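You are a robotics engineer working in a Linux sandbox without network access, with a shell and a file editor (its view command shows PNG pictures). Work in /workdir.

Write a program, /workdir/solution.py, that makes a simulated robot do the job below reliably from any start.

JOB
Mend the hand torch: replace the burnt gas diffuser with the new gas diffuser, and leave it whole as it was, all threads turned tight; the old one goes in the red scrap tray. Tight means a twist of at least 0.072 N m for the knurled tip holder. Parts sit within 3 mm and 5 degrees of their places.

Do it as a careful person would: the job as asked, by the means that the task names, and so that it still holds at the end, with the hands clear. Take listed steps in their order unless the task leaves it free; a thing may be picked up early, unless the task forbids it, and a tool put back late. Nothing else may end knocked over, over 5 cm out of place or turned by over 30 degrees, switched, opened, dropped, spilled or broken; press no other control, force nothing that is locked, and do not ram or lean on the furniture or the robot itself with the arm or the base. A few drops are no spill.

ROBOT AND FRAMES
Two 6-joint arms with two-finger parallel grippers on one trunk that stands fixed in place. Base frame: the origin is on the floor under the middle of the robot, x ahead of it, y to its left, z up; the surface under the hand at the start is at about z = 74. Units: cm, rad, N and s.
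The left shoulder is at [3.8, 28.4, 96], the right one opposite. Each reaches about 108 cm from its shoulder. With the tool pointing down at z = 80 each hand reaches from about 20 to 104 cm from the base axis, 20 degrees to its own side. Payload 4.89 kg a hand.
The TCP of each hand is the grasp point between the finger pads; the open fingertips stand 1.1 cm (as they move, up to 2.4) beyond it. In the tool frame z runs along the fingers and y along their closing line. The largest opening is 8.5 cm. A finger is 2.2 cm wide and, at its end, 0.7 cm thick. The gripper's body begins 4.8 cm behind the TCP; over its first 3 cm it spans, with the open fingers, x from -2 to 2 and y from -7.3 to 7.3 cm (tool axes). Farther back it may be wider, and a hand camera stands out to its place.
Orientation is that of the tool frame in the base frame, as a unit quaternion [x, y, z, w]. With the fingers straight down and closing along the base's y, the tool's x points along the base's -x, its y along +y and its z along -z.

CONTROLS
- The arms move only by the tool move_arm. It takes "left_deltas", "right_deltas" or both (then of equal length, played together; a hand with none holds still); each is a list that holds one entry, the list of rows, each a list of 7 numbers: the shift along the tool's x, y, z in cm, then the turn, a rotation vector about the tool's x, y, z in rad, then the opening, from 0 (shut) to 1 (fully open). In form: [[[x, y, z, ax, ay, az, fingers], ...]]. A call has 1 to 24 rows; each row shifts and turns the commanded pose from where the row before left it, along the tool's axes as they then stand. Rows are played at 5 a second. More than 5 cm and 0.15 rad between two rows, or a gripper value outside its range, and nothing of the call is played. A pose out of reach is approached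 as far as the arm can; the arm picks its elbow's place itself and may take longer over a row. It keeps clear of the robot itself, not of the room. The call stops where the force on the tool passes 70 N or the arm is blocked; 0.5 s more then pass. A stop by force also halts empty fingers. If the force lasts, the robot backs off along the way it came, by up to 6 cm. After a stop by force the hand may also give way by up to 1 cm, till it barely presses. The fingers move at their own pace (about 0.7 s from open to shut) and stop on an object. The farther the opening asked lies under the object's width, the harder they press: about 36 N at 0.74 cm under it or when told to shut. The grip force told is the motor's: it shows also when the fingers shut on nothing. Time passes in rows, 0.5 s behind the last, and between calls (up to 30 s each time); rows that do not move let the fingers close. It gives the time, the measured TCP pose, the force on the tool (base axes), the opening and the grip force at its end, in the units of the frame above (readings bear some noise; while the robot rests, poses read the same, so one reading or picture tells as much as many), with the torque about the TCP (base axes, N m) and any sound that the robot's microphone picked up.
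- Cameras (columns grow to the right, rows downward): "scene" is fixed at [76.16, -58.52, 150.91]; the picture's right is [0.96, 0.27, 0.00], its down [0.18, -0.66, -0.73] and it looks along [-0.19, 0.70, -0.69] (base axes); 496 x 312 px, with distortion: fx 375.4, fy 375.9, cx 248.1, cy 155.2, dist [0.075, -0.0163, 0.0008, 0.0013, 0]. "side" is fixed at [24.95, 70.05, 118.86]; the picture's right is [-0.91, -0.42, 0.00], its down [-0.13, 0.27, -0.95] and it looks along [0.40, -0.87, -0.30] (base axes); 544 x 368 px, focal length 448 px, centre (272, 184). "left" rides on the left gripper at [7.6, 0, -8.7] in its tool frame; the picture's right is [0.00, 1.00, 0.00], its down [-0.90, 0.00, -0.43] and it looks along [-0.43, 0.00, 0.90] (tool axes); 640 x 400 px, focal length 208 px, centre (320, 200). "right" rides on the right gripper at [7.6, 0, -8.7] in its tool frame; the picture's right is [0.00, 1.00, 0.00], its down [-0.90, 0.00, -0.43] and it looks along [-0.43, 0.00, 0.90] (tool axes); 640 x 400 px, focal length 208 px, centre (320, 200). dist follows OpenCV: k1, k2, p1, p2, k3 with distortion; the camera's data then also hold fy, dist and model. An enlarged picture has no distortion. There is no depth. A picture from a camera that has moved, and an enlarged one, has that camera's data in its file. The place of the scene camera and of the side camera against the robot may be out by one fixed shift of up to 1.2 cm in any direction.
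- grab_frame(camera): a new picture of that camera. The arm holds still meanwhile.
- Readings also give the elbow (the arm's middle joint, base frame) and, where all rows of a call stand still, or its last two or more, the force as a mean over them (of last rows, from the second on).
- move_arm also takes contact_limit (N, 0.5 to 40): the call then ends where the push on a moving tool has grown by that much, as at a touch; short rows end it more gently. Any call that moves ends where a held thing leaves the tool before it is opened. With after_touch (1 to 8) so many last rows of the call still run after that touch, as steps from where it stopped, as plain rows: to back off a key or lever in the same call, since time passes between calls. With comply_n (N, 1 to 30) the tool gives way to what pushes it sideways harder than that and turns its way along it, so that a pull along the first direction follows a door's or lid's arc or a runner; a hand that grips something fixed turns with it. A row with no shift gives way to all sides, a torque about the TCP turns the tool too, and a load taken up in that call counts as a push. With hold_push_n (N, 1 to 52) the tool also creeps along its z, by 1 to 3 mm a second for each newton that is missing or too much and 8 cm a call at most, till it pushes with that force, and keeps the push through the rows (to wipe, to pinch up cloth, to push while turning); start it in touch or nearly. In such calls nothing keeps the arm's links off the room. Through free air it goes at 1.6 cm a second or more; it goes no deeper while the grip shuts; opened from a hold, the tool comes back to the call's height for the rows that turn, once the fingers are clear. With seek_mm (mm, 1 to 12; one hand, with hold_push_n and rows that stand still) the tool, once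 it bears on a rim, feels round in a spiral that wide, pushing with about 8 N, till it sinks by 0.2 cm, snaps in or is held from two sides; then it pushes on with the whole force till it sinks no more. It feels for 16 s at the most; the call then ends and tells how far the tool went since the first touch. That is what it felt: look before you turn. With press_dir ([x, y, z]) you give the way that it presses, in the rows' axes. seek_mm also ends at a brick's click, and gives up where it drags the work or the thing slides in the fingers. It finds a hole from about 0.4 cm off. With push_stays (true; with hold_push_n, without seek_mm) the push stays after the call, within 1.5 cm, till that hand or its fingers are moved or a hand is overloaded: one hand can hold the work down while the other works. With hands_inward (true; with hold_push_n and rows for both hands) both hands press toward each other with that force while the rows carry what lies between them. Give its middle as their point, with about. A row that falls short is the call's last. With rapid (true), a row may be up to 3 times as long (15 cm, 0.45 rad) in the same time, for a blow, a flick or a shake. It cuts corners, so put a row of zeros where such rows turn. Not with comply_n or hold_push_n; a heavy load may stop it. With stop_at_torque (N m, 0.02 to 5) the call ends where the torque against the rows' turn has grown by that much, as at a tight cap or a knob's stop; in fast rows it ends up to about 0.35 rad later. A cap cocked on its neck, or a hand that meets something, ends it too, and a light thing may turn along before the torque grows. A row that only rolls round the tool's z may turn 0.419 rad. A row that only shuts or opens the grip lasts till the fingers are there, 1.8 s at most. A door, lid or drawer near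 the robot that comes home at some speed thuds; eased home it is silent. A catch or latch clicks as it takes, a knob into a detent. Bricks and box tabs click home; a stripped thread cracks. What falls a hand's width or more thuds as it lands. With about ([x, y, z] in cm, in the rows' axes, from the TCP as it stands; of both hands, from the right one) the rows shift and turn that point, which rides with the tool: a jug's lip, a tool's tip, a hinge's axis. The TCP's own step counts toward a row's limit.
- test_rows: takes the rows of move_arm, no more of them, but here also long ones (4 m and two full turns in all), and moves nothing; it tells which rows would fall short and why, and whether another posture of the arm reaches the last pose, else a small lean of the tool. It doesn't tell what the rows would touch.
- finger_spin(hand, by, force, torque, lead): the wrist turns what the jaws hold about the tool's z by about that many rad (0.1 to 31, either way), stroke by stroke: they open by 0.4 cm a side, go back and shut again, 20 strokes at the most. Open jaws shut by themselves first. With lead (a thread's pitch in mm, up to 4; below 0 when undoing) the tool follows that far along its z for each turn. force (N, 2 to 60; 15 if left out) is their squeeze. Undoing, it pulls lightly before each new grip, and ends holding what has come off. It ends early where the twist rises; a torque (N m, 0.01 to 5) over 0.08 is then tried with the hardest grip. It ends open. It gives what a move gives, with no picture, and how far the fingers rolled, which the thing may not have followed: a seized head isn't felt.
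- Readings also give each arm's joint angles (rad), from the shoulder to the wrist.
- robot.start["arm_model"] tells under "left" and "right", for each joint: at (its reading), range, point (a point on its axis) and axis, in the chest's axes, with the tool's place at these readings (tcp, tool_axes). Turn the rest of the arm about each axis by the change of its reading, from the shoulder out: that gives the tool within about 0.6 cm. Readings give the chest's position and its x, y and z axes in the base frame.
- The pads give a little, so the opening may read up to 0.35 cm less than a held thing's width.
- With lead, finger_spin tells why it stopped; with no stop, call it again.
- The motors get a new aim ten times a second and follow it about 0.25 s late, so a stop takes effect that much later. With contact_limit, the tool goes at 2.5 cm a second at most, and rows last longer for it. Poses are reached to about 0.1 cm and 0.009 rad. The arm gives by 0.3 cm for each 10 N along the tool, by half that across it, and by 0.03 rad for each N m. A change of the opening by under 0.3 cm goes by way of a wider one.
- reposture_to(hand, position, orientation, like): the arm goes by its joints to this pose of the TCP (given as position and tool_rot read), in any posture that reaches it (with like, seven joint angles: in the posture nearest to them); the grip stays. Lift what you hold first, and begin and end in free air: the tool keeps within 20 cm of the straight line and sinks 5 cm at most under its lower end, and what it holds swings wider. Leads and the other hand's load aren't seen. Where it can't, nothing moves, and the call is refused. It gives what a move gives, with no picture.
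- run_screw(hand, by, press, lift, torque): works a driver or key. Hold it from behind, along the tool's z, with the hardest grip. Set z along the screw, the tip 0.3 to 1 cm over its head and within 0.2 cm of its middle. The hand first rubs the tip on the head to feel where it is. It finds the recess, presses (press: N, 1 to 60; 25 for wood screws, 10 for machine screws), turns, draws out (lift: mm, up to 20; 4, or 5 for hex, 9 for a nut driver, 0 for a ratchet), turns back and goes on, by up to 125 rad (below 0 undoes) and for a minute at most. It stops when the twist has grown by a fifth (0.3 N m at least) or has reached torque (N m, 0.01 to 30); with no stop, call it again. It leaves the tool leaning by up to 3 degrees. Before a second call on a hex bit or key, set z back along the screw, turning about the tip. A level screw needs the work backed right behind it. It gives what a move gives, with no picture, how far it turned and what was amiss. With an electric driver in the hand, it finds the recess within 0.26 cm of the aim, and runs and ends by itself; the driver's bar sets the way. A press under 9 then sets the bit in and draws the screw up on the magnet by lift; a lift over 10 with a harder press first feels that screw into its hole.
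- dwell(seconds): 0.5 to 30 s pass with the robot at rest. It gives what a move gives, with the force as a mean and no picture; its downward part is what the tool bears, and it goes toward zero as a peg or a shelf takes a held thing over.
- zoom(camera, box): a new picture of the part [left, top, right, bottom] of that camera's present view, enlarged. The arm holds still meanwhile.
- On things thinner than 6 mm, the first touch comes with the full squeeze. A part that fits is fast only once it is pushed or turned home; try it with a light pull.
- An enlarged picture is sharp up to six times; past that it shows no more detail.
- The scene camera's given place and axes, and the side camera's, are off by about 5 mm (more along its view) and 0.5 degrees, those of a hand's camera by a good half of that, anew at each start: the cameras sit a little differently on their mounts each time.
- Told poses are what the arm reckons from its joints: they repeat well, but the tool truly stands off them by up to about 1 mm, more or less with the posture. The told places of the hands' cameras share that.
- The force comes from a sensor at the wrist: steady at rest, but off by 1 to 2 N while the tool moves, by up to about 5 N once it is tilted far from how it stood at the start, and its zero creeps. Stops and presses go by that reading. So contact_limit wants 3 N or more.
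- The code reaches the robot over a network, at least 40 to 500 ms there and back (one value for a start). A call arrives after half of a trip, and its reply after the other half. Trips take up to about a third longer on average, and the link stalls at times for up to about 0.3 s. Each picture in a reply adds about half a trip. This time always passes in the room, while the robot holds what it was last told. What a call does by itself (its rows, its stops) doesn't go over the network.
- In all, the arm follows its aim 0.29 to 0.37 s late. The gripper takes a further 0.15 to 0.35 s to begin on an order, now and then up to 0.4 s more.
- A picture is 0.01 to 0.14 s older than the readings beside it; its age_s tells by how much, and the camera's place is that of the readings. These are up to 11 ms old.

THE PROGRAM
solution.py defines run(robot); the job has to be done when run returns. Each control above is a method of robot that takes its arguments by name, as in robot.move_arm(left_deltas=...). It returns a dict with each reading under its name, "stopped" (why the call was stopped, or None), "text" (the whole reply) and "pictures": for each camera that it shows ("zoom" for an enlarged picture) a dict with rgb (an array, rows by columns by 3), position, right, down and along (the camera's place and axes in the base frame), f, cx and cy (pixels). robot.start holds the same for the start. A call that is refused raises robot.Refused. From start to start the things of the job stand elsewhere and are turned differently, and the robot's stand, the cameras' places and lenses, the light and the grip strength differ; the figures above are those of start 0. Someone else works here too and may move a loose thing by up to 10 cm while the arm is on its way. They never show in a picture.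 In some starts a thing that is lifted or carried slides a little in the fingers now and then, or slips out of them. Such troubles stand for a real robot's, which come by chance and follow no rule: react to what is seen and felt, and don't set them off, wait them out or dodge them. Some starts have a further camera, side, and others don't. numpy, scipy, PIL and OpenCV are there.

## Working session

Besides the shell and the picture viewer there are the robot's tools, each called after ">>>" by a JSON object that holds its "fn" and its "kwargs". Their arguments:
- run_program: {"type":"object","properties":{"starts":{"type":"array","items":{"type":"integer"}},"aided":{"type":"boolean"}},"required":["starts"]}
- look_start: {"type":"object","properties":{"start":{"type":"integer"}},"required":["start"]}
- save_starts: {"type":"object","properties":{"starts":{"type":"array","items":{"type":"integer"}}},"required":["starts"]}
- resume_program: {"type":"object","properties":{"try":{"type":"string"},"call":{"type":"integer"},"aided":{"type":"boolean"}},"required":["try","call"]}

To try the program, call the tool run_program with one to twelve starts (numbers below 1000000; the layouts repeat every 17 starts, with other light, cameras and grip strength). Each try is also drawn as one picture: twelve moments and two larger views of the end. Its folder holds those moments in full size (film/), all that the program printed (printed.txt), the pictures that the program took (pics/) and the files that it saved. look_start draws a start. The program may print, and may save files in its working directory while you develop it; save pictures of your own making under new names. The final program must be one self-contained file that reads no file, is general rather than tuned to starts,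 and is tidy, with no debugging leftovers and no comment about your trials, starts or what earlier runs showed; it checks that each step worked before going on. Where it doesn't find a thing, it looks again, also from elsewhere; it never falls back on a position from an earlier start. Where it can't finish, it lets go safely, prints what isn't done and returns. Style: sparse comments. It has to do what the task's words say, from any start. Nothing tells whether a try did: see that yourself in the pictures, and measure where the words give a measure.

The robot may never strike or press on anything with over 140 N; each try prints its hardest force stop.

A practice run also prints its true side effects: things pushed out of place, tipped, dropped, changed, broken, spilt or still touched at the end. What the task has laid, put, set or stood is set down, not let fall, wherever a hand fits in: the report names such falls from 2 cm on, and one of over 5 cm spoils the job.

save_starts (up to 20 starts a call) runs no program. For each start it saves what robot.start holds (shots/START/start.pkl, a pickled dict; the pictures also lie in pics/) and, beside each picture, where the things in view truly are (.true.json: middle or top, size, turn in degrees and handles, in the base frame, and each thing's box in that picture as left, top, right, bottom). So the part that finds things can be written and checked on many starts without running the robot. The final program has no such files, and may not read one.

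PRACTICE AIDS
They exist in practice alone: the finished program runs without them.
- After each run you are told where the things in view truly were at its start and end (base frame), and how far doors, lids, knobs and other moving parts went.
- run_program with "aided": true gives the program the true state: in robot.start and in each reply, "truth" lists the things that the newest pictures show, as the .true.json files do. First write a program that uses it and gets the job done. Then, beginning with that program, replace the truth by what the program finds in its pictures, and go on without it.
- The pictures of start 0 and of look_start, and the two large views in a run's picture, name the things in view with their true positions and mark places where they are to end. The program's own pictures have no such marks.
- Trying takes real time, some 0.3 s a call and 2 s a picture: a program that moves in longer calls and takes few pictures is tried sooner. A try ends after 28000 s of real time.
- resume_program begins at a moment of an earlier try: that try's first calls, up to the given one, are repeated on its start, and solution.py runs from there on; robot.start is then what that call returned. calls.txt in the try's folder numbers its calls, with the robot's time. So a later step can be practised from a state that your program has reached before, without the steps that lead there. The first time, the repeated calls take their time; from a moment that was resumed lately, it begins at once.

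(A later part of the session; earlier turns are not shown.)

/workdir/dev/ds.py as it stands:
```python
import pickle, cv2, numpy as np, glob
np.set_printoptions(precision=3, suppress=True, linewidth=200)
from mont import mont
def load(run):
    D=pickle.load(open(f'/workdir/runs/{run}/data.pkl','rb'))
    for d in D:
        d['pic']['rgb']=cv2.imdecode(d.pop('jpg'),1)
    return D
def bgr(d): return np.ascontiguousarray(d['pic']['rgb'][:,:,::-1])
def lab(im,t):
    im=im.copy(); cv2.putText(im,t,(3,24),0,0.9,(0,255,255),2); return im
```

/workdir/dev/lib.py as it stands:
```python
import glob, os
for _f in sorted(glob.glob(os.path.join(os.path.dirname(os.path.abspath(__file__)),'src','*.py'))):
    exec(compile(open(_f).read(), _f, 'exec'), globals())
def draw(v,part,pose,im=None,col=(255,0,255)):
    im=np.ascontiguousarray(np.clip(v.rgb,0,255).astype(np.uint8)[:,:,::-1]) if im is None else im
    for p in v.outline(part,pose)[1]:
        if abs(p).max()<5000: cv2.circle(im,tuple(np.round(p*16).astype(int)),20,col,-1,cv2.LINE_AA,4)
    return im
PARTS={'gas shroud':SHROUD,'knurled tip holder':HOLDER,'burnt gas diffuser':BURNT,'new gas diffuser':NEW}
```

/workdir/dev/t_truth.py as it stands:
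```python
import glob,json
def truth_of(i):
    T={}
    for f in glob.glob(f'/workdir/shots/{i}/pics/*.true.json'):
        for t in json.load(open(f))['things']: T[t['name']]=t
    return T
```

```bash
cd /workdir/dev; cat src/g_hand.py src/h_bench.py
```

```text
# ---------------------------------------------------------------- moving an arm

class Hand:
    """One arm with its gripper and camera. It knows which part it holds, and how."""

    def __init__(self, robot, side):
        self.robot, self.side, self.reply = robot, side, robot.start
        self.opening = FULL_OPENING
        self.part = self.width = None
        self.held = self.up = None  # in the tool frame: the part's pose, and what is up when it is set down
        self.mount, self.gain = np.zeros(6), None

    def read(self, name):
        return np.array(self.reply[f"{self.side}_{name}"])

    @property
    def axes(self):
        return Rotation.from_quat(self.read("tool_rot")).as_matrix()

    @property
    def stance(self):
        axes, joints = self.axes, self.read("joint angles")
        yaw = np.arctan2(-axes[0, 1], axes[1, 1])
        wound = (joints[0] - joints[6]) * (1 if self.side == "right" else -1)
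        yaw += 2 * np.pi * np.round((wound - yaw) / (2 * np.pi))
        return Stance(self.read("position"), yaw, np.arctan2(axes[2, 0], -axes[2, 2]))

    @property
    def load(self):
        """The held part's pose in the base frame."""
        return Pose(self.read("position") + self.axes @ self.held.foot, self.axes @ self.held.axis)

    def balls(self):
        """The hand with what it holds, also where that would be if it slid."""
        if not self.part:
            return hand_balls(self.opening)
        poses = self.held, self.held.moved([0, 0, 0.3 * self.part.length * abs(self.held.axis[2])])
        return np.vstack([hand_balls(self.width)] + [part_balls(self.part, pose) for pose in poses])

    def solids(self):
        """The two fingers and the palm, which hide a part of every picture."""
        aside, tip = self.opening / 2 + 1.8, fingertip(self.opening)
        boxes = [([0, side * aside, tip - 3.5], [1.2, 1.8, 3.5]) for side in (-1, 1)] + [([0, 0, -6], [2, 8, 2])]
        return [Solid(self.read("position") + self.axes @ centre, self.axes, np.array(half)) for centre, half in boxes]

    def row(self, shift=(0, 0, 0), spin=(0, 0, 0)):
        return [float(value) for value in (*shift, *spin, self.opening / FULL_OPENING)]

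    def play(self, rows, **options):
        """Play rows; False if something stopped them."""
        for first in range(0, len(rows), 24):
            self.reply = self.robot.move_arm(**{f"{self.side}_deltas": [rows[first:first + 24]]}, **options)
            stopped = self.reply["stopped"]
            if self.part and ("left the tool" in (stopped or "") or self.read("opening") < self.width - 0.5):
                name, self.part = self.part.name, None
                raise Mishap(f"the {name} slipped out of the fingers")
            if stopped:
                return False
        return True

    def follow(self, corners, step=3.5, **options):
        rows, last, axes = [], self.stance, self.axes
        for corner in corners:
            for stance in last.toward(corner, step):
                rows.append(self.row((stance.position - last.position) @ axes,
                                     Rotation.from_matrix(axes.T @ stance.axes).as_rotvec()))
                last, axes = stance, stance.axes
            rows.append(self.row())
        return self.play(rows, **options)

    def go(self, corners, tolerance=0.3):
        """Move through free air and come to rest at the last corner."""
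        goal = corners[-1]
        for _ in range(4):
            if not self.follow(corners):
                raise Mishap("the hand met something")
            tip_error = distance(self.read("position") + 3 * self.axes[:, 2], goal.position + 3 * goal.axes[:, 2])
            error = max(tip_error, 2 * Rotation.from_matrix(self.axes.T @ goal.axes).magnitude())
            if error < tolerance:
                return
            corners = [goal]
        if error > 0.5:
            raise Mishap("the hand did not reach its aim")

    def feel(self, shift, step=0.4, force=5.0):
        """Move slowly by a shift in the base frame; True if the hand touched something on the way."""
        count = int(np.linalg.norm(shift) / step) + 1
        return not self.play([self.row(shift @ self.axes / count)] * count, contact_limit=force)

    def set_opening(self, opening):
        if abs(opening - self.opening) > 0.01 or abs(opening - self.read("opening")) > 0.3:
            self.opening = opening
            self.play([self.row()])

    def grip(self, part, pose, width, up=-UP):
        """Close on a part; False if what the fingers meet is not as wide as it should be."""
        self.opening = max(width - 0.85, 0)
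        self.play([self.row()])
        if self.read("grasp_force") < 5 and self.read("opening") > self.opening + 0.3:
            self.play([self.row()] * 3)
        if not -0.35 < self.read("opening") - width < 0.2 + 0.02 * width or self.read("grasp_force") < 5:
            return False
        self.part, self.width, self.up = part, width, up
        self.note_load(pose)
        return True

    def note_load(self, pose):
        """Remember where the held part is; the fingers keep it midway between them."""
        middle = (self.part.middle(pose) - self.read("position")) @ self.axes * [1, 0, 1]
        axis = pose.axis @ self.axes
        self.held = Pose(middle - self.part.length / 2 * axis, axis)

    def release(self, opening):
        self.part = None
        self.set_opening(min(opening, FULL_OPENING))

    def spin(self, **options):
        """Turn what is between the jaws; why the fingers stopped, if they did."""
        self.part = None
        self.reply = self.robot.finger_spin(hand=self.side, force=20, **options)
        self.opening = min(float(self.read("opening")), FULL_OPENING)
        return self.reply["stopped"] or ""

    def picture(self):
        return View(self.robot.grab_frame(camera=self.side)["pictures"][self.side], self.mount, self.gain)

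    def close_up(self, point, span):
        """An enlarged picture of span cm round a point."""
        x, y, z = ((point - self.read("position")) @ self.axes - CAMERA) @ CAMERA_AXES
        height = int(np.clip(208 * span / z, 70, 400)) // 5 * 5
        width = height * 8 // 5
        left = int(np.clip(320 + 208 * x / z - width / 2, 0, 640 - width))
        top = int(np.clip(200 + 208 * y / z - height / 2, 0, 400 - height))
        reply = self.robot.zoom(camera=self.side, box=[left, top, left + width, top + height])
        return View(reply["pictures"]["zoom"], self.mount, self.gain)


# ---------------------------------------------------------------- looking over the bench

class Bench:
    """What is known of the things on the bench, and the ways to look for them."""

    FURNITURE = {"cradle": (CRADLE, cradle_solids), "tray": (TRAY, tray_solids),
                 "peg plate": (PEG_PLATE, peg_plate_solids), "leaflet": (LEAFLET, leaflet_solids)}

    def __init__(self, robot, hand):
        self.hand = hand
        self.shoulder = np.add(robot.start["chest position"], robot.start["arm_model"][hand.side]["point"][0])
        self.level, self.corners = BENCH_Z, ROOM.copy()
        self.places = {}
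        self.poses = {}
        self.views = []

    def solids(self, but=(), fence_margin=1.0):
        """The bench top, the fence along its right edge, and the things that stand on it."""
        top, fence = Place(self.level * UP, 0), self.corners[0, 1] + fence_margin
        solids = [block(top, 0, 200, -200, 200, -10, 0), block(top, 0, 200, -200, fence, 0, 200)]
        for name, place in self.places.items():
            solids += self.FURNITURE[name][1](place) if name not in but else []
        for part, pose in self.poses.items():
            solids += part_solids(part, pose) if part not in but else []
        return solids

    def space(self, but=()):
        return Space(self.solids(but), self.shoulder)

    def torch(self, height):
        """The point of the torch head's axis at a height over the bench."""
        return self.places["cradle"].to_base(height * UP)

    def local(self, name, point):
        place = self.places[name]
        return (point - place.origin) @ turn(place.yaw * UP)

    def covers(self, name, point, u0, u1, w):
        if name not in self.places:
            return False
        u, across, _ = self.local(name, point)
        return u0 < u < u1 and abs(across) < w

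    def on_top(self, points, margin):
        low, high = self.corners
        return ((points[..., :2] > low + margin) & (points[..., :2] < high - margin)).all(axis=-1)

    def floor_under(self, point):
        tops = [0.6 * self.covers("cradle", point, -4, 19, 4), 0.8 * self.covers("peg plate", point, -9, 9, 2.5),
                0.4 * self.covers("tray", point, -6, 6, 4.5)]
        return np.array([point[0], point[1], self.level + max(tops)])

    def travel(self, goal, tolerance=0.3):
        space = Space(self.solids(fence_margin=-0.5), self.shoulder)
        self.hand.go(space.route(self.hand.stance, goal, self.hand.balls()), tolerance)

    def place_furniture(self, views, names):
        """Update the places of those things that the views show well; their names."""
        found = []
        for name in names:
            place, score = find_place(views, self.FURNITURE[name][0], self.level)
            if score > 0.5:
                self.places[name] = place
                found.append(name)
        return found

    def look(self):
        """A full picture; loose furniture that it shows elsewhere gets its new place."""
        view = self.hand.picture()
        self.views = self.views[-2:] + [view]
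        self.corners[0, 0] = min(self.corners[0, 0], bench_corners([view], self.level)[0, 0])
        for name in ("tray", "peg plate", "leaflet"):
            place, score = find_place([view], self.FURNITURE[name][0], self.level)
            if score > 0.75 and (name not in self.places or distance(place.origin, self.places[name].origin) > 1.5):
                self.places[name] = place
        return view

    def lookout(self, x, y):
        """A stance high over the bench, about x and y from the torch head."""
        stances = [Stance(self.torch(32) + [x - back, y, 0]) for back in range(0, 30, 2)]
        return next(filter(self.space().reaches, stances), stances[-1])

    def lookouts(self, near):
        """All the lookouts, beginning with the one that best sees a point."""
        stances = [self.lookout(x, y) for x, y in product((-19, 3), (-20, -2, 16))]
        return sorted(stances, key=lambda stance: distance(stance.position, near + [3, -4, 0]))

    def survey(self, start_views):
        """Find the furniture, and the torch head precisely."""
        views = list(start_views)
        for spot in ([55, -20, 112], [70, 0, 112], [50, 15, 112], None):
            if "cradle" in self.place_furniture(views, self.FURNITURE):
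                break
            if spot is None:
                raise GiveUp("the torch was not found")
            self.travel(Stance(np.array(spot, float)))
            views = [self.hand.picture()]
        self.hand.gain = views[-1].gain
        self.views = []
        for x, y in ((-12, -16), (0, -6), (-6, 12)):
            self.travel(self.lookout(x, y))
            self.views.append(self.hand.picture())
        mouth = self.calibrate()
        self.level = mouth[2] - MOUTH_HEIGHT
        for view in self.views:
            view.set_mount(self.hand.mount)
        self.corners = bench_corners(self.views, self.level)
        self.place_furniture(self.views, self.FURNITURE)
        self.places["cradle"].origin = mouth - MOUTH_HEIGHT * UP

    def calibrate(self):
        """Look at the shroud's mouth from all round, to fix both its place and the camera's mount."""
        guess, sights = self.torch(MOUTH_HEIGHT), []
        for yaw, pitch, *offset in ((0, 0, 0, 0, 12), (0, 0, 4, 6, 6), (0, 0, 4, -6, 6), (0, -0.6, 0, 0, 6),
                                    (-1.57, -0.3, 0, 0, 6), (-1.57, 0.4, 0, 0, 6), (1.57, 0, 0, 0, 6), (0, 0, 0, 0, 6)):
            stance = Stance(guess, yaw, pitch)
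            stance = stance.moved(-stance.axes @ offset)
            if self.space().fits(stance, self.hand.balls(), 1):
                self.travel(stance)
                view = self.hand.close_up(guess, 6)
                rim = mouth_rim(view, guess)
                if rim is not None:
                    sights.append((view, rim))
                    guess = view.on_level(rim, guess[2]).mean(axis=0)
        if len(sights) < 5:
            raise Mishap("the shroud's mouth was not seen well")
        mouth, mount, misfit = solve_mount(sights, guess)
        if misfit > 0.05:
            raise Mishap("the views of the shroud's mouth disagree")
        self.hand.mount = mount
        return mouth

    def viewpoint(self, part, point, views):
        """The nearest free stance with a clear view of a point, from another side than the views had."""
        now, space, options = self.hand.stance, self.space(but=[part]), []
        for yaw, pitch, x, y, height in product(np.arange(-3, 4) * 0.8, (0, -0.4), (1.5, 8), (-7, 0, 7), (11, 17, 25, 33)):
            stance = Stance(point, yaw, pitch)
            stance = stance.moved(-stance.axes @ [x, y, height + part.length / 2])
            eye = stance.position + stance.axes @ CAMERA
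            if all(distance(unit(eye - point), unit(view.eye - point)) > 0.38 for view in views):
                effort = 0.25 * distance(stance.position, now.position) + 3 * abs(yaw - now.yaw) + 2 * abs(yaw)
                options.append((height + x / 2 + 30 * abs(pitch) + effort, stance, eye))
        options.sort(key=lambda option: option[0])
        for margin, (_, stance, eye) in product((1.5, 0.5, -0.3), options):
            if in_sight(space.solids, eye, point, margin) and self.space().fits(stance, self.hand.balls(), 1.6):
                return stance
        return None

    def measure(self, part, spot):
        """The pose of a part that rests near a spot, from two close looks; None if it is not there."""
        point, reach, views, matches = spot + 1.2 * UP, 1.5 + 0.2 * part.length, [], []
        while len(views) < 2 or (len(views) < 4 and matches[0][0] > 0.6):
            stance = self.viewpoint(part, point, views)
            if stance is None:
                break
            self.travel(stance)
            views.append(self.hand.close_up(point, 5 + 1.3 * part.length))
            if not matches:
                matches = identify(views[0], part, spot, reach)
                if matches[0][0] < 0.35:
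                    break
                point = part.middle(matches[0][1])
                continue
            pair = [views[0], views[-1]]
            score, pose = triangulate(pair, part, matches)
            if score < 0.7:
                score, pose = highest([(score, pose), triangulate(pair[::-1], part, identify(pair[1], part, spot, reach))])
            middle = part.middle(pose)
            if score > 0.55 and middle[2] > self.floor_under(middle)[2] + 0.6 * part.radius:
                if abs(pose.axis[2]) > 0.995:
                    axis = np.sign(pose.axis[2]) * UP
                    pose = Pose(middle - part.length / 2 * axis, axis)
                return right_way_up(pair, part, pose) if part is NEW else pose
        return None

    def spots(self, view, part):
        """The places where a full picture may show a part, likeliest first."""
        things = self.solids(but=[part])[2:]
        solids = [solid for solid in things if solid.centre[2] > self.level + 0.5] + self.hand.solids()
        points = likely_points(view, part, self.level, solids + things[:1] * (part in (NEW, SHROUD)))
        behind = view.on_level(view.project(points), self.level)
        return [self.floor_under(point) for point in points[self.on_top(behind, 1)]][:6]

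    def search(self, part, near):
        """Look for a part from one lookout after another, and last on the cradle's pale plate."""
        tried = []
        for stance in self.lookouts(near):
            self.travel(stance)
            view, likely = self.look(), []
            for spot in self.spots(view, part):
                if all(distance(spot, other) > 1.5 for other in tried):
                    close = self.hand.close_up(spot + UP, 5 + 1.3 * part.length)
                    likely.append(identify(close, part, spot, 1.5 + 0.3 * part.length)[0])
                    if likely[-1][0] > 0.7:
                        break
            for score, pose in ranked(likely):
                if score > 0.4:
                    tried.append(self.floor_under(part.middle(pose)))
                    pose = self.measure(part, tried[-1])
                    if pose:
                        return pose
        for u, w in product((-2, 1.5, 5, 8.5, 12), (-2, 2)):
            pose = self.measure(part, self.places["cradle"].to_base([u, w, 0.6]))
            if pose:
                return pose
        return None

    def locate(self, part, near):
        """The present pose of a loose part; where it was last seen comes first."""
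        pose = None
        if part in self.poses:
            near = part.middle(self.poses[part])
            pose = self.measure(part, self.floor_under(near))
        if pose is None:
            self.poses.pop(part, None)
            pose = self.search(part, near)
        if pose is None:
            raise Mishap(f"the {part.name} was not found")
        self.poses[part] = pose
        return pose

    def free_spots(self, near):
        """Bare places on the bench with room round them; near ones that are in view now come first."""
        self.look()
        points = np.array(list(product(np.arange(36, 86, 2.0), np.arange(-36, 22, 2.0), [self.level])))
        patch = points[:, None] + np.vstack([circle(radius, count=12) for radius in (1, 2, 3.5, 5)])
        bare = np.array([view.sample(view.mask("bench"), patch) > 0.5 for view in self.views])
        room = gaps(self.space().beside.solids, points + 2 * UP)
        cost = distance(points[:, :2], near[:2]) + 3 * np.maximum(11 - room, 0) + 20 * ~bare[-1].all(axis=1)
        usable = bare.any(axis=0).all(axis=1) & (room > 5) & self.on_top(points, 12)
        return [points[k] for k in np.argsort(cost) if usable[k]]
```

```bash
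cd /workdir/dev; cat src/i_job.py
```

```text
# ---------------------------------------------------------------- the job

TIGHTENING = (0.11, 0.11, 0.11, 0.095, 0.085)  # N m for each run of strokes; the last ones suit a weak grip


class Job:
    def __init__(self, robot):
        self.robot = robot
        self.hand, self.idle_hand = Hand(robot, "right"), Hand(robot, "left")
        self.bench = Bench(robot, self.hand)
        self.failed = []  # the stances that have not brought the present part into the hand

    def steps(self):
        return [("find the torch", self.prepare),
                ("find the new gas diffuser", lambda: self.bench.locate(NEW, self.bench.torch(0) - [0, 10, 0])),
                ("take off the gas shroud", lambda: self.remove(SHROUD)),
                ("unscrew the tip holder", lambda: self.remove(HOLDER)),
                ("put the burnt gas diffuser in the scrap tray", self.scrap),
                ("fit the new gas diffuser", self.fit_diffuser),
                ("screw the tip holder on tight", self.fit_holder),
                ("press the gas shroud on", self.fit_shroud),
                ("check the scrap tray", self.scrap)]

    def attempt(self, step):
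        for _ in range(12):
            try:
                return step()
            except (Mishap, self.robot.Refused, ValueError, IndexError, cv2.error) as trouble:
                print(f"Trouble: {trouble}.")
                self.back_off()
        raise GiveUp("a step failed too often")

    def back_off(self):
        hand = self.hand
        try:
            if not hand.part:
                hand.set_opening(min(max(hand.opening, hand.read("opening")) + 1.5, FULL_OPENING))
            if hand.stance.position[2] < self.bench.level + MOUTH_HEIGHT + 8:
                hand.feel(-APPROACH * hand.axes[:, 2], 0.5, 15)
        except Mishap as trouble:
            print(f"Trouble: {trouble}.")

    def prepare(self):
        self.idle_hand.go([Stance(np.array([48.0, 45.0, 118.0]))], 1.0)
        self.bench.survey(View(self.robot.start["pictures"][side]) for side in ("left", "right"))

    # ------------------------------------------------------------ loose parts

    def nudge(self, stance, shift):
        hand = self.hand
        hand.set_opening(0)
        self.bench.travel(stance.moved(APPROACH * UP), 0.1)
        if hand.feel(-APPROACH * UP, 0.3, 4):
            hand.follow([hand.stance.moved(-0.25 * UP)])
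        hand.feel(shift, 0.3, 15)
        hand.feel(APPROACH * UP, 0.5, 15)

    def find_grasp(self, part):
        """Locate a part and choose a grasp; one that is hemmed in is first nudged out into the open."""
        bench, nudges = self.bench, None
        for _ in range(6):
            before = bench.poses.get(part)
            pose = bench.locate(part, self.hand.stance.position)
            space, middle = bench.space(but=[part]), part.middle(pose)
            if before is None or distance(part.middle(before), middle) > 0.5:
                self.failed, nudges = [], None
            space.solids = [solid for solid in space.solids if not solid.is_peg_in(middle)]
            grasp = plan_any_grasp(space, part, pose, self.hand.stance.yaw, self.failed)
            if grasp:
                return pose, space, grasp
            nudges = nudges or plan_nudges(space, part, pose)
            self.nudge(*next(nudges))
        raise Mishap(f"the {part.name} is hemmed in")

    def pick_up(self, part):
        hand, bench = self.hand, self.bench
        pose, space, grasp = self.find_grasp(part)
        self.failed.append(grasp.stance)
        hand.set_opening(grasp.opening)
        bench.travel(grasp.stance.moved(APPROACH * grasp.retreat), 0.05)
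        view = hand.close_up(part.middle(pose), 3 + part.length)
        if in_sight(space.solids, view.eye, part.middle(pose), 1.0):
            if likeness(view, part, refine([view], part, pose)) < 0.25:
                raise Mishap(f"the {part.name} is no longer where it was")
        hand.feel(grasp.stance.position - hand.stance.position, 0.5)
        if distance(hand.stance.position, grasp.stance.position) > 0.3:
            raise Mishap(f"the fingers touched something by the {part.name}")
        if not hand.grip(part, grasp.pose, grasp.width, grasp.up):
            raise Mishap(f"the fingers missed the {part.name}")
        del bench.poses[part]
        self.failed.clear()
        hand.follow([hand.stance.moved(APPROACH * grasp.retreat)], 1.5)

    def check_grip(self):
        """See how the held part sits in the fingers now; False if that cannot be made out."""
        hand, part = self.hand, self.hand.part
        view = hand.close_up(part.middle(hand.load), 2.5 + 0.8 * part.length)
        seen = fit_held(view, part, hand.load, hand.axes)
        if edge_support(view, part, seen) < 0.5:
            return False
        before = hand.held.axis
        hand.note_load(seen)
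        hand.up = turn(np.cross(before, hand.held.axis)) @ hand.up
        return True

    def stance_over(self, point, yaw):
        """The stance in which the held part rests on a point, the right way up."""
        part, held, up = self.hand.part, self.hand.held, self.hand.up
        stance = Stance(np.zeros(3), yaw, pitch_for(up))
        middle = point + depth_below_middle(part, held.axis, up) * UP
        return stance.moved(middle - stance.axes @ part.middle(held))

    def lower(self, point, yaw):
        """Set the held part down on a point and draw back."""
        hand, bench, part = self.hand, self.bench, self.hand.part
        bench.travel(self.stance_over(point, yaw).moved((2 + 0.35 * part.length) * UP))
        seen = self.check_grip()
        goal = self.stance_over(point, yaw)
        if seen:
            hand.go([goal.moved(1.2 * UP)], 0.1)
        touched = hand.feel((point[2] - hand.stance.position[2]) * UP, 0.25)
        if not touched or (seen and hand.stance.position[2] > goal.position[2] + 0.6):
            raise Mishap(f"the {part.name} did not come to rest where it should")
        bench.poses[part] = hand.load
        hand.release(hand.width + 1.4)
        hand.go([hand.stance.moved(APPROACH * unit(UP - hand.axes[:, 2]))])

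    def set_aside(self):
        """Set the held part down on a bare place from which it can be taken up well."""
        hand, bench = self.hand, self.bench
        points = bench.free_spots(hand.stance.position)
        space, balls = bench.space(), hand_balls(hand.width + 1.4)
        yaws = sorted(np.arange(-6, 8) * 0.4, key=lambda yaw: abs(yaw) + 0.3 * abs(yaw - hand.stance.yaw))
        for point, yaw in product(points[:150], yaws):
            stance = self.stance_over(point, yaw)
            stances = [stance, stance.moved(APPROACH * unit(UP - stance.axes[:, 2]))]
            if (space.beside.clearance(stances, balls) > 2.5
                    and space.fits(stance.moved(0.4 * UP), balls, 0)):
                pose = stance.to_base(hand.held)
                grasps = (plan_grasp(space, hand.part, pose.swung(point, by * UP), yaw) for by in (-0.2, 0.2))
                if all(grasp and (grasp.stands or pose.axis[2] < -0.9) for grasp in grasps):
                    return self.lower(point, yaw)
        raise Mishap(f"there is no bare place for the {hand.part.name}")

    def fetch(self, part):
        """End with the part held from its top, standing it up first if need be."""
        for _ in range(5):
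            self.take(part)
            if self.hand.held.axis[2] < -0.95:
                return
            self.set_aside()
        raise Mishap(f"the {part.name} could not be taken from its top")

    # ------------------------------------------------------------ at the torch

    def grip_on_torch(self, part, lifted=0.0):
        """Close the fingers where the part belongs; whether it is there."""
        hand, bench = self.hand, self.bench
        pose = Pose(bench.torch(part.seat + lifted), UP)
        goal = Stance(pose.at(part.band.low + fingertip(part.width)))
        offset = hand.stance.position - goal.position
        if np.hypot(*offset[:2]) < 0.5 and offset[2] < 2.5:
            hand.set_opening(part.width + 1.6)
        else:
            bench.travel(Stance(bench.torch(MOUTH_HEIGHT + 5)))
            hand.set_opening(FULL_OPENING)
        hand.go([goal.at_height(hand.stance.position[2])], 0.04)
        hand.feel(goal.position - hand.stance.position, 0.5)
        if distance(hand.stance.position, goal.position) > 0.4:
            raise Mishap("the fingers touched something on the torch")
        hand.go([goal], 0.04)
        if hand.grip(part, pose, part.width):
            return True
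        hand.set_opening(part.width + 1.6)
        self.rise()
        return False

    def rise(self):
        """Go straight up till the fingers and what they hold are clear of the torch."""
        hand = self.hand
        below = max(2.4, hand.held.foot[2] if hand.part else 0)
        hand.follow([hand.stance.at_height(self.bench.torch(MOUTH_HEIGHT + 2 + below)[2])], 2.0)

    def unscrew(self):
        hand = self.hand
        held = hand.held
        for _ in range(4):
            if "come off" in hand.spin(by=-31, lead=-1.25):
                break
        if not hand.grip(HOLDER, hand.stance.to_base(held), HOLDER.width):
            raise Mishap("the tip holder is not in the fingers")
        if hand.feel(1.2 * UP, 0.15, 8):
            hand.release(HOLDER.width + 1.6)
            raise Mishap("the tip holder is still on its thread")

    def take(self, part):
        """End with the part in the hand. One that has no known place on the bench may be on the torch."""
        if self.hand.part:
            return
        if part not in self.bench.poses and self.grip_on_torch(part):
            if part is HOLDER:
                self.unscrew()
            elif self.hand.feel(1.2 * UP, 0.2, 30 if part is SHROUD else 10) and part is not SHROUD:
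                self.hand.release(part.width + 1.6)
                raise Mishap(f"the {part.name} is stuck")
            self.rise()
        else:
            self.pick_up(part)

    def remove(self, part):
        if part not in self.bench.poses:
            self.take(part)
            self.set_aside()

    def find_tray(self):
        """Look at the tray from over it, till it is seen where it was thought to be."""
        bench = self.bench
        lookouts = bench.lookouts(bench.places.get("tray", bench.places["cradle"]).origin)
        for _ in range(4):
            before = bench.places.get("tray")
            if before:
                bench.travel(Stance(before.to_base([0, 0, 20]) - [4, 0, 0]))
            if before and bench.place_furniture([self.hand.picture()], ["tray"]):
                if distance(before.origin, bench.places["tray"].origin) < 1.5:
                    return
            else:
                bench.travel(lookouts.pop(0))
                bench.place_furniture([self.hand.picture()], ["tray"])
        raise Mishap("the scrap tray was not found")

    def scrap(self):
        hand, bench = self.hand, self.bench
        if BURNT not in bench.poses or not self.in_tray():
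            self.take(BURNT)
            self.find_tray()
            space, balls = bench.space(), hand_balls(hand.width + 1.4)
            point = bench.places["tray"].to_base([0, 0, 0.4])
            stances = filter(space.reaches, (self.stance_over(point + UP, yaw) for yaw in np.arange(-6, 8) * 0.4))
            best = max(stances, key=lambda stance: min(space.clearance([stance], balls), 1.0) - 0.1 * abs(stance.yaw))
            self.lower(point, best.yaw)
            if not self.in_tray():
                raise Mishap("the burnt gas diffuser is not in the tray")

    def in_tray(self):
        self.find_tray()
        pose = self.bench.locate(BURNT, self.bench.places["tray"].origin)
        return self.bench.covers("tray", BURNT.middle(pose), -5.2, 5.2, 3.7)

    def slide_on(self, part, entry, depth):
        """Bring a part over the torch and lower it till its foot is near the height depth."""
        hand, bench = self.hand, self.bench
        self.fetch(part)
        hand.up = hand.held.axis
        hover = 1 + 0.4 * part.length
        bench.travel(self.stance_over(bench.torch(MOUTH_HEIGHT + 1 + hover), 0))
        hand.go([self.stance_over(bench.torch(entry + hover), 0)])
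        self.check_grip()
        hand.go([self.stance_over(bench.torch(entry + 0.6), 0)], 0.03)

        def left_to_go():
            return hand.load.foot[2] - bench.torch(depth)[2]

        hand.feel(-(left_to_go() + 0.2) * UP, 0.25)
        for seeks in range(4):
            if left_to_go() > 0.25:
                self.check_grip()
            if left_to_go() < 0.25 or "heard: snap" in hand.reply["text"]:
                return
            if seeks < 3:
                hand.play([hand.row()] * 2, hold_push_n=10, seek_mm=4, press_dir=list(-UP @ hand.axes))
        self.rise()
        self.set_aside()
        raise Mishap(f"the {part.name} did not go on")

    def fit_diffuser(self):
        self.slide_on(NEW, STUD_TOP, NEW.seat)
        self.let_go(NEW)

    def fit_holder(self):
        hand = self.hand
        self.slide_on(HOLDER, STUD_TOP, HOLDER.seat + 0.5)
        hand.release(HOLDER.width + 1.6)
        if not self.grip_on_torch(HOLDER, 0.5):
            raise Mishap("the tip holder fell off the stud")
        tight = any("torque" in hand.spin(by=31, lead=1.25, torque=torque) for torque in TIGHTENING)
        self.let_go(HOLDER)
        if not tight:
            raise Mishap("the tip holder did not come tight")

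    def fit_shroud(self):
        self.slide_on(SHROUD, HOLDER.seat + HOLDER.length, SHROUD.seat + 0.4)
        self.hand.play([self.hand.row()] * 5, hold_push_n=20)
        self.let_go(SHROUD)

    def let_go(self, part):
        self.hand.release(part.width + 1.6)
        self.rise()
        if not self.is_seated(part):
            raise Mishap(f"the {part.name} does not sit in its place")

    def is_seated(self, part):
        """Whether a part is seen from two sides to sit in its place on the torch."""
        bench, views = self.bench, []
        seated = Pose(bench.torch(part.seat), UP)
        self.hand.set_opening(FULL_OPENING)
        for side in (-5, 5):
            bench.travel(Stance(bench.torch(MOUTH_HEIGHT + 4.5) + [-3, side, 0]))
            views.append(self.hand.close_up(part.middle(seated), 2.5 + 0.8 * part.length))
        fits = [fit_edges(views, part, Pose(seated.at(rise), UP), np.diag([0.03, 0.03, 0.3]), [], (0.15, 0.08, 0.06))
                for rise in (0, 0.3, 0.6)]
        support, pose = highest((np.mean([edge_support(view, part, fit) for view in views]), fit) for fit in fits)
        return support > 0.45 and abs(pose.foot[2] - seated.foot[2]) < 0.2

    def leave(self):
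        hand = self.hand
        try:
            with suppress(GiveUp):
                self.attempt(lambda: hand.part and self.set_aside())
            if hand.part:
                hand.feel((self.bench.level - hand.stance.position[2]) * UP, 0.5)
                hand.release(hand.width + 1.4)
                hand.feel(APPROACH * UP, 0.5, 15)
            self.bench.travel(Stance(np.array([48.0, -22.0, 112.0])))
        except (Mishap, self.robot.Refused) as trouble:
            print(f"The hand could not be drawn clear: {trouble}.")


def run(robot):
    job = Job(robot)
    steps = job.steps()
    try:
        while steps:
            job.attempt(steps[0][1])
            steps.pop(0)
        print("The torch is mended.")
    except GiveUp as reason:
        print(f"Stopped, as {reason}. Not done: {'; '.join(name for name, _ in steps)}.")
    job.leave()
```

```bash
cd /workdir/dev; cat t_plan4.py; cat t_plan2.py | head -50; cat resume.py | head -80; ls ../runs | tail -30
```

```text
from t_plan2 import *
def show(i,part,rel,ax):
    sp,S,T=world(i); sp.solids[1]=block(Place(74*UP,0),0,200,-200,S[1]-55,0,200)
    ax=unit(np.array(ax,float)); m=S+rel; pose=Pose(m-part.length/2*ax,ax); t0=time.time()
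    g=plan_any_grasp(sp,part,pose,0.,[])
    print(i,part.name,rel, g and (g.stance, g.retreat, g.stands, g.opening, g.stance.to_tool(pose).foot), round(time.time()-t0,1))
    t0=time.time()
    try: print('    drag',next(plan_nudges(sp,part,pose)), round(time.time()-t0,1))
    except Mishap as e: print('    ',e, round(time.time()-t0,1))
if __name__=='__main__':
    show(0,SHROUD,[-1.2,-2.45,2.05],[.05,1,0])
    show(7,NEW,[6.2,11.5,1.0],[0,0,1])
    show(10,SHROUD,[4.8,-5.85,1.6],[-.08,-.99,-.09])
    show(7,SHROUD,[-.1,.15,2.1],[.98,.22,0])
    show(7,HOLDER,[2.0,-4.4,1.2],[.38,-.79,-.49])
    show(12,HOLDER,[16.3,.9,.8],[.14,-.99,0])
    show(1,NEW,[-34.2,-1.1,1],[1,0,0])
from ds import *
from lib import *
from t_truth import truth_of
import time,sys
def world(i):
    s=pickle.load(open(f'/workdir/shots/{i}/start.pkl','rb')); T=truth_of(i)
    V=[View(s['pictures'][c]) for c in ('left','right')]
    S=np.array(T['gas shroud']['centre'])*[1,1,0]+[0,0,74]
    L=find_place(V,LEAFLET,74.)[0]
    top=Place(74*UP,0)
    sol=[block(top,0,200,-200,200,-10,0),block(top,0,200,-200,-59,0,200)]+cradle_solids(Place(S,np.pi/2))+tray_solids(Place(np.array(T['red scrap tray']['top'])-.4*UP,np.pi/2))+peg_plate_solids(Place(S+[-10.6,-9,0],np.pi/2))+leaflet_solids(L)
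    return Space(sol,np.array([6,-42,96.])),S,T
if __name__=='__main__':
    sp,S,T=world(3)
    for part in (HOLDER,NEW,SHROUD):
      for xy in ((60,-34),):
        for a in np.arange(0,6.28,0.4):
            ax=heading(a); m=np.array([*xy,74+part.radius]); pose=Pose(m-part.length/2*ax,ax)
            t0=time.time(); g=plan_grasp(sp,part,pose,0.)
            if g:
                h=g.stance.to_tool(pose)
                print(part.name,round(a,1),'yaw',round(g.stance.yaw,2),'pitch',g.stance.pitch,'w',g.width,'stands',g.stands,'set pitch',round(pitch_for(g.up),2),'foot',h.foot,round(g.score,2),round(time.time()-t0,1))
            else: print(part.name,a,None)

CASES=[{'run': '017_start10', 'call': 577, 't': 1114, 'mouth': [65.55, -5.05, 93.32], 'mount': [0.14, 0.24, 0.29, -0.00191, 0.00202, -0.00246], 'places': {'cradle': (65.6, -5.0, 90), 'tray': (53.8, 7.0, 270), 'peg plate': (55.0, -14.0, 90), 'leaflet': (71.6, -13.4, -2)}, 'poses': {'new gas diffuser': [46.03, -5.95, 74.04, -0.0, -0.01, 1.0], 'tip holder': [46.08, -33.97, 74.09, 0.01, -0.0, 1.0], 'burnt gas diffuser': [53.46, 6.91, 74.44, 0.0, 0.0, 1.0]}, 'part': 'gas shroud'}, {'run': '017_start7', 'call': 166, 't': 394, 'mouth': [75.41, -0.06, 93.23], 'mount': [-0.31, -0.32, 0.35, -0.00183, -0.00145, 0.0058200000000000005], 'places': {'cradle': (75.4, -0.1, 90), 'tray': (63.6, 12.0, 90), 'peg plate': (64.8, -9.2, 90), 'leaflet': (82.6, -1.7, -1)}, 'poses': {'gas shroud': [73.98, -11.97, 73.99, -0.0, 0.01, 1.0], 'tip holder': [56.07, -10.02, 74.06, -0.0, 0.0, 1.0], 'burnt gas diffuser': [63.56, 11.87, 74.45, 0.0, 0.0, 1.0]}, 'part': 'new gas diffuser'}, {'run': '017_start7', 'call': 509, 't': 1020, 'mouth': [75.41, -0.06, 93.23], 'mount': [-0.31, -0.32, 0.35, -0.00183, -0.00145, 0.0058200000000000005], 'places': {'cradle':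 (75.4, -0.1, 90), 'tray': (63.6, 12.0, 90), 'peg plate': (64.8, -9.2, 90), 'leaflet': (82.6, -1.7, -1)}, 'poses': {'new gas diffuser': [81.57, 11.45, 74.06, 0.0, 0.0, 1.0], 'gas shroud': [71.97, -28.06, 74.02, 0.0, 0.0, 1.0], 'burnt gas diffuser': [63.56, 11.87, 74.45, 0.0, 0.0, 1.0]}, 'part': 'tip holder'}, {'run': '017_start7', 'call': 718, 't': 1373, 'mouth': [75.41, -0.06, 93.23], 'mount': [-0.31, -0.32, 0.35, -0.00183, -0.00145, 0.0058200000000000005], 'places': {'cradle': (75.4, -0.1, 90), 'tray': (63.6, 12.0, 90), 'peg plate': (64.8, -9.2, 90), 'leaflet': (82.6, -1.7, -1)}, 'poses': {'new gas diffuser': [81.57, 11.45, 74.06, 0.0, 0.0, 1.0], 'tip holder': [76.3258, -2.5789000000000004, 76.25410000000001, 0.38, -0.79, -0.49], 'burnt gas diffuser': [63.56, 11.87, 74.45, 0.0, 0.0, 1.0]}, 'part': 'gas shroud'}, {'run': '017_start12', 'call': 376, 't': 829, 'mouth': [75.47, -0.01, 93.21], 'mount': [0.19, 0.08, 0.24, -0.0007099999999999999, -0.00038, 0.00035999999999999997], 'places': {'cradle': (75.5, -0.0, 90), 'tray': (63.6, 12.0, 270), 'peg plate': (65.0, -9.0, 90), 'leaflet': (92.2, -9.4, -1)}, 'poses': {'new gas diffuser': [65.97, -29.92, 73.99, 0.01, -0.01, 1.0], 'gas shroud': [78.04, -28.03, 73.97, -0.0, -0.0, 1.0], 'burnt gas diffuser': [63.44, 11.92, 74.33, 0.0, 0.0, 1.0]}, 'part': 'tip holder'}, {'run': '017_start12', 'call': 822, 't': 1715, 'mouth': [75.47, -0.01, 93.21], 'mount': [0.19, 0.08, 0.24, -0.0007099999999999999, -0.00038, 0.00035999999999999997], 'places': {'cradle': (75.5, -0.0, 90), 'tray': (63.6, 12.0, 270), 'peg plate': (65.0, -9.0, 90), 'leaflet': (92.2, -9.4, -1)}, 'poses': {'new gas diffuser': [56.04, -26.02, 73.94, 0.0, 0.0, 1.0], 'tip holder': [56.03, -34.04, 74.00999999999999, 0.0, 0.0, 1.0], 'burnt gas diffuser': [63.44, 11.92, 74.33, 0.0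, 0.0, 1.0]}, 'part': 'gas shroud'}, {'run': '017_start0', 'call': 210, 't': 509, 'mouth': [65.43, -0.09, 93.26], 'mount': [-0.04, 0.04, 0.46, 0.0007199999999999999, -0.00232, 0.00125], 'places': {'cradle': (65.4, -0.1, 90), 'tray': (53.6, 11.9, 90), 'peg plate': (54.8, -9.2, 89), 'leaflet': (82.2, -1.6, -4)}, 'poses': {'gas shroud': [70.06, -19.98, 74.01, -0.0, -0.0, 1.0], 'tip holder': [57.99, -29.98, 74.09, 0.0, -0.01, 1.0], 'burnt gas diffuser': [53.59, 10.91, 75.33, -0.0, 1.0, 0.01]}, 'part': 'new gas diffuser'}, {'run': '017_start0', 'call': 605, 't': 1204, 'mouth': [65.43, -0.09, 93.26], 'mount': [-0.04, 0.04, 0.46, 0.0007199999999999999, -0.00232, 0.00125], 'places': {'cradle': (65.4, -0.1, 90), 'tray': (53.6, 11.9, 90), 'peg plate': (54.8, -9.2, 89), 'leaflet': (82.2, -1.6, -4)}, 'poses': {'new gas diffuser': [75.74, -33.57, 74.97, -1.0, 0.03, -0.0], 'tip holder': [63.94, -10.03, 74.06, -0.01, -0.0, 1.0], 'burnt gas diffuser': [53.59, 10.91, 75.33, -0.0, 1.0, 0.01]}, 'part': 'gas shroud'}, {'run': '017_start1', 'call': 444, 't': 1072, 'mouth': [60.49, -4.96, 93.18], 'mount': [0.11, 0.32, -0.27, 0.00149, -0.0002, -0.0029100000000000003], 'places': {'cradle': (60.5, -5.0, 90), 'tray': (48.8, 6.8, 90), 'peg plate': (50.0, -14.0, 90), 'leaflet': (70.6, 0.4, -1)}, 'poses': {'gas shroud': [62.09, -17.9, 73.91, 0.0, 0.0, 1.0], 'tip holder': [42.03, -10.0, 74.0, -0.0, 0.0, 1.0]}, 'part': 'new gas diffuser'}, {'run': '017_start1', 'call': 164, 't': 470, 'mouth': [60.49, -4.96, 93.18], 'mount': [0.11, 0.32, -0.27, 0.00149, -0.0002, -0.0029100000000000003], 'places': {'cradle': (60.5, -5.0, 90), 'tray': (48.8, 6.8, 90), 'peg plate': (50.0, -14.0, 90), 'leaflet': (70.6, 0.4, -1)}, 'poses': {'new gas diffuser': [64.01, -29.96, 74.0, -0.01, -0.0, 1.0], 'tip holder': [42.03, -10.0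, 74.0, -0.0, 0.0, 1.0]}, 'part': 'gas shroud'}]
def run(robot):
    c=min(CASES,key=lambda c:abs(c['t']-robot.start['time_s']))
    robot.start.setdefault('arm_model',{'right':{'point':[[6.,-42.,0.]]}})
    robot=_Spy(robot); _S['verbose']=False
    job=Job(robot); hand,bench=job.hand,job.bench
    parts={p.name:p for p in (SHROUD,HOLDER,NEW,BURNT)}; part=parts[c['part']]; print('CASE',c['run'],c['call'],part.name)
    hand.opening=float(min(hand.read('opening'),8.5)); hand.mount=np.array(c['mount']); mouth=np.array(c['mouth'])
    bench.level=mouth[2]-MOUTH_HEIGHT
    bench.corners=np.array([[mouth[0]-33,mouth[1]-56],[mouth[0]+39,mouth[1]+64]])
    bench.places={n:Place(np.array([x,y,bench.level]),np.radians(a)) for n,(x,y,a) in c['places'].items()}
    bench.places['cradle'].origin=mouth-MOUTH_HEIGHT*UP
    bench.poses={parts[n]:Pose(np.array(v[:3]),unit(np.array(v[3:]))) for n,v in c['poses'].items()}
    hand.gain=hand.picture().gain
    ok=False
    for _ in range(6):
        try: job.fetch(part); job.set_aside(); job.fetch(part); ok=True; break
        except (Mishap, robot.Refused) as trouble:
            print(f"Trouble: {trouble}."); job.back_off()
    print('RESULT',ok,_S['t']-c['t'])
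    job.leave()
009_start0
010_start1
010_start3
011_start0
012_start0
013_start8
014_start0
014_start1
014_start3
014_start7
015_start0
015_start3
015_start7
016_start13
016_start15
016_start2
016_start20
016_start26
016_start4
017_start0
017_start1
017_start10
017_start12
017_start4
017_start7
018_start7
019_start7
020_start10
021_start10
022_start7
```

```bash
cd /workdir/dev; cat debug.py; cat stress.py; cat mk_resume.py; nproc; free -g
```

```text
# ======== development instrumentation ========
import time as _time, pickle as _pickle
np.set_printoptions(precision=2, suppress=True, linewidth=220)
_S = dict(t=0., n=0, truth={}, pics=0)
_NAMES = {SHROUD: 'gas shroud', HOLDER: 'knurled tip holder', BURNT: 'burnt gas diffuser', NEW: 'new gas diffuser'}
def _log(*a): print(f"[{_S['t']:.0f} #{_S['n']}]", *a)
class _Spy:
    def __init__(s, r): s._r = r; s.start = r.start; s.Refused = r.Refused
    def __getattr__(s, k):
        f = getattr(s._r, k)
        def g(**kw):
            r = f(**kw); _S['n'] += 1; _S['t'] = r.get('time_s', _S['t'])
            for t in r.get('truth', []) or []: _S['truth'][t['name']] = t
            heard = [l for l in r['text'].split('\n') if l.startswith('heard')]
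            opts = {a: b for a, b in kw.items() if 'deltas' not in a and a != 'press_dir'}
            if k not in ('zoom', 'grab_frame') and (r['stopped'] or heard or k != 'move_arm' or 'hold_push_n' in kw or _S.get('verbose')):
                extra = {a: r[a] for a in r if not a.startswith(('left', 'right', 'chest', 'stopped in')) and a not in ('text', 'stopped', 'pictures', 'truth', 'time_s', 'heard')}
                _log('    ', k, opts, 'p', np.array(r['right_position']), 'F', np.array(r['right_ft_force']), 'M', np.array(r['right_moment']), 'o', r['right_opening'], (r['stopped'] or '').replace('the force on the tool changed by as much as was asked', 'touch').split('; the commanded')[0][-90:], heard, extra)
            return r
        return g
def _save(name, view, part=None, pose=None):
    im = np.ascontiguousarray(np.clip(view.rgb, 0, 255).astype(np.uint8)[:, :, ::-1])
    if pose is not None:
        for p in view.outline(part, pose)[1]:
            if abs(p).max() < 5000: cv2.circle(im, tuple(np.round(p * 16).astype(int)), 18, (255, 0, 255), -1, cv2.LINE_AA, 4)
    cv2.imwrite(f"d{_S['n']:03d}_{name}.jpg", im, [1, 85])
def _wrap(owner, name, after=None, before=None):
    f = owner[name] if isinstance(owner, dict) else getattr(owner, name)
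    def g(*a, **k):
        if before: before(*a, **k)
        r = f(*a, **k)
        if after: after(r, *a, **k)
        return r
    if isinstance(owner, dict): owner[name] = g
    else: setattr(owner, name, g)
_G = globals()
def _tr(part):
    t = _S['truth'].get(_NAMES[part]); return (np.array(t['centre']), t['tilt']) if t else ''
_wrap(Bench, 'look', lambda r, b: _log('  look', {n: (*p.origin[:2].round(1).tolist(), round(np.degrees(p.yaw))) for n, p in b.places.items()}))
_wrap(_G, 'solve_mount', lambda r, s, g: _log('mount', len(s), r[0], r[1][:3], r[1][3:] * 1000, round(r[2], 3)))
_wrap(_G, 'identify', lambda r, v, part, spot, *a: (_log('  identify', part.name, spot, round(r[0][0], 2), part.middle(r[0][1]), r[0][1].axis), _save('id', v, part, r[0][1])))
_wrap(_G, 'triangulate', lambda r, v, part, *a: (_log(' triangulate', part.name, round(r[0], 2), part.middle(r[1]), r[1].axis, 'truth', _tr(part)), _save('tri', v[1], part, r[1])))
_wrap(_G, 'fit_held', lambda r, v, part, pose, ax: (_log(' held', part.name, round(edge_support(v, part, r), 2), 'prior', round(edge_support(v, part, pose), 2), 'truth', _tr(part), 'seen', part.middle(r), 'shift', (part.middle(r) - part.middle(pose)) @ ax, 'axis', r.axis @ ax, 'was', pose.axis @ ax), _save('held', v, part, r)))
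_wrap(_G, 'find_place', lambda r, v, pat, l: len(v) > 1 and _log('  place', [n for n, f in Bench.FURNITURE.items() if f[0] is pat][0], r[0].origin, round(np.degrees(r[0].yaw)), round(r[1], 2)))
_wrap(Hand, 'grip', lambda r, h, part, pose, w, *a: _log(' grip', part.name, r, h.read('opening'), h.read('grasp_force'), 'at', h.stance.position, round(h.stance.yaw, 2), round(h.stance.pitch, 2), 'held', h.held.foot if r else ''))
_wrap(Hand, 'release', before=lambda h, o: _log(' release', h.part and (h.part.name, h.load.foot, h.load.axis), 'F', h.read('ft_force')))
_wrap(Bench, 'locate', lambda r, b, part, near: _log('located', part.name, part.middle(r), r.axis))
def _conf(r, views, part, start, shifts, swings, *a):
    if len(swings) == 0 and len(views) == 2: _log('  confirm', part.name, r.foot, [round(edge_support(v, part, r), 2) for v in views]); _save('conf', views[0], part, r)
_wrap(_G, 'fit_edges', _conf)
_wrap(Job, 'lower', before=lambda j, p, y: _log(' lower at', p, round(y, 2)))
_wrap(Job, 'attempt', before=lambda j, s: _log('STEP', s.__name__))
_run = run
def run(robot):
    t0 = _time.process_time()
    for t in robot.start.get('truth', []) or []: _S['truth'][t['name']] = t
    _run(_Spy(robot))
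    _log('cpu', round(_time.process_time() - t0))
_wrap(Job, 'nudge', before=lambda j, s, d: _log(' NUDGE', s.position, round(s.yaw, 2), s.pitch, d))

# ======== development: drop parts on purpose and recover them ========
def run(robot):
    robot = _Spy(robot)
    for t in robot.start.get('truth', []) or []: _S['truth'][t['name']] = t
    rng = np.random.default_rng(int(abs(robot.start['right_position'][0] * 1000 + robot.start['left_position'][1] * 77)) + SEED)
    job = Job(robot); hand, bench = job.hand, job.bench
    steps = job.steps()
    for _, step in steps[:4 + int(rng.integers(2))]: job.attempt(step)
    def attempt(step, n=6):
        for _ in range(n):
            try: step(); return True
            except (Mishap, robot.Refused) as trouble:
                print(f"Trouble: {trouble}."); job.back_off()
        return False
    parts = [HOLDER, NEW, SHROUD]
    for k in range(DROPS):
        if not parts: break
        part = parts[k % len(parts)]
        if not attempt(lambda: job.fetch(part)):
            print('RESULT fetch failed', part.name); parts.remove(part); continue
        try:
            hand.up = hand.held.axis
            goal = job.stance_over(bench.torch(MOUTH_HEIGHT + 2 + 0.4 * part.length), 0)
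            start = goal.moved(14 * heading(rng.uniform(-2.6, -0.8)))
            end = goal.moved(rng.choice([0.5, 0.75, 0.9, 1.0], p=[.2, .3, .3, .2]) * (goal.position - start.position) - (goal.position - start.position))
            bench.travel(start)
        except Mishap as trouble:
            print('RESULT real slip', trouble)
        else:
            rows = [hand.row((end.position - start.position) @ hand.axes / 4)] * 4
            hand.part = None; hand.opening += 2.5
            rows += [hand.row()] * 3
            if rng.random() < .6: rows[3] = rows[3][:6] + rows[4][6:]; rows[2] = rows[2][:6] + rows[4][6:]
            hand.play(rows)
        t0 = _S['t']; _S['truth'].pop(_NAMES[part], None)
        _log('DROP', k, part.name, 'from', hand.stance.position - bench.torch(0))
        ok = attempt(lambda: job.fetch(part))
        print('RESULT', k, part.name, 'ok' if ok else 'LOST', round(_S['t'] - t0), 's')
        if not ok:
            t = _S['truth'].get(_NAMES[part]); print('RESULT   lies at', t and (np.array(t['centre']) - bench.torch(0), t['tilt'], t.get('turn')))
            parts.remove(part)
        if hand.part and not attempt(lambda: hand.part and job.set_aside()): break
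    job.leave()
SEED, DROPS = 0, 9
import re, sys, numpy as np
CASES=[('017_start10',577),('017_start7',166),('017_start7',509),('017_start7',718),('017_start12',376),('017_start12',822),('017_start0',210),('017_start0',605),('017_start1',444),('017_start1',164)]
num=lambda s:[float(x) for x in re.findall(r'-?\d+\.?\d*',s)]
out=[]
for run,call in CASES:
    poses={}; 
    for line in open(f'/workdir/runs/{run}/printed.txt'):
        m=re.match(r'\[(\d+) #(\d+)\]\s+(.*)',line)
        if not m: continue
        t,n,rest=int(m[1]),int(m[2]),m[3]
        if n>call: break
        if rest.startswith('mount'): v=num(rest); mouth=v[1:4]; mount=v[4:7]+[x/1000 for x in v[7:10]]
        if rest.startswith('look'): places=eval(rest[5:])
        if rest.startswith("release ('"): v=num(rest); poses[rest.split("'")[1]]=v[:6]
        if rest.startswith('located'):
            v=num(rest); name=rest[8:rest.index(' [')]; L={'gas shroud':8,'tip holder':4.18}.get(name,2)
            poses[name]=list(np.array(v[:3])-L/2*np.array(v[3:6]))+v[3:6]; poses[name]=[float(x) for x in poses[name]]
        if rest.startswith('DROP'): part=re.match(r'DROP \d+ (.*) from',rest)[1]; t0=t
    poses.pop(part,None)
    out.append(dict(run=run,call=call,t=t0,mouth=mouth,mount=mount,places=places,poses=poses,part=part))
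open('resume.py','w').write('''
CASES=%r
def run(robot):
    c=min(CASES,key=lambda c:abs(c['t']-robot.start['time_s']))
    robot.start.setdefault('arm_model',{'right':{'point':[[6.,-42.,0.]]}})
    robot=_Spy(robot); _S['verbose']=False
    job=Job(robot); hand,bench=job.hand,job.bench
    parts={p.name:p for p in (SHROUD,HOLDER,NEW,BURNT)}; part=parts[c['part']]; print('CASE',c['run'],c['call'],part.name)
    hand.opening=float(min(hand.read('opening'),8.5)); hand.mount=np.array(c['mount']); mouth=np.array(c['mouth'])
    bench.level=mouth[2]-MOUTH_HEIGHT
    bench.corners=np.array([[mouth[0]-33,mouth[1]-56],[mouth[0]+39,mouth[1]+64]])
    bench.places={n:Place(np.array([x,y,bench.level]),np.radians(a)) for n,(x,y,a) in c['places'].items()}
    bench.places['cradle'].origin=mouth-MOUTH_HEIGHT*UP
    bench.poses={parts[n]:Pose(np.array(v[:3]),unit(np.array(v[3:]))) for n,v in c['poses'].items()}
    hand.gain=hand.picture().gain
    ok=False
    for _ in range(6):
        try: job.fetch(part); job.set_aside(); job.fetch(part); ok=True; break
        except (Mishap, robot.Refused) as trouble:
            print(f"Trouble: {trouble}."); job.back_off()
    print('RESULT',ok,_S['t']-c['t'])
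    job.leave()
''' % out)
2
               total        used        free      shared  buff/cache   available
Mem:               3           0           3           0           0           3
Swap:              0           0           0
```

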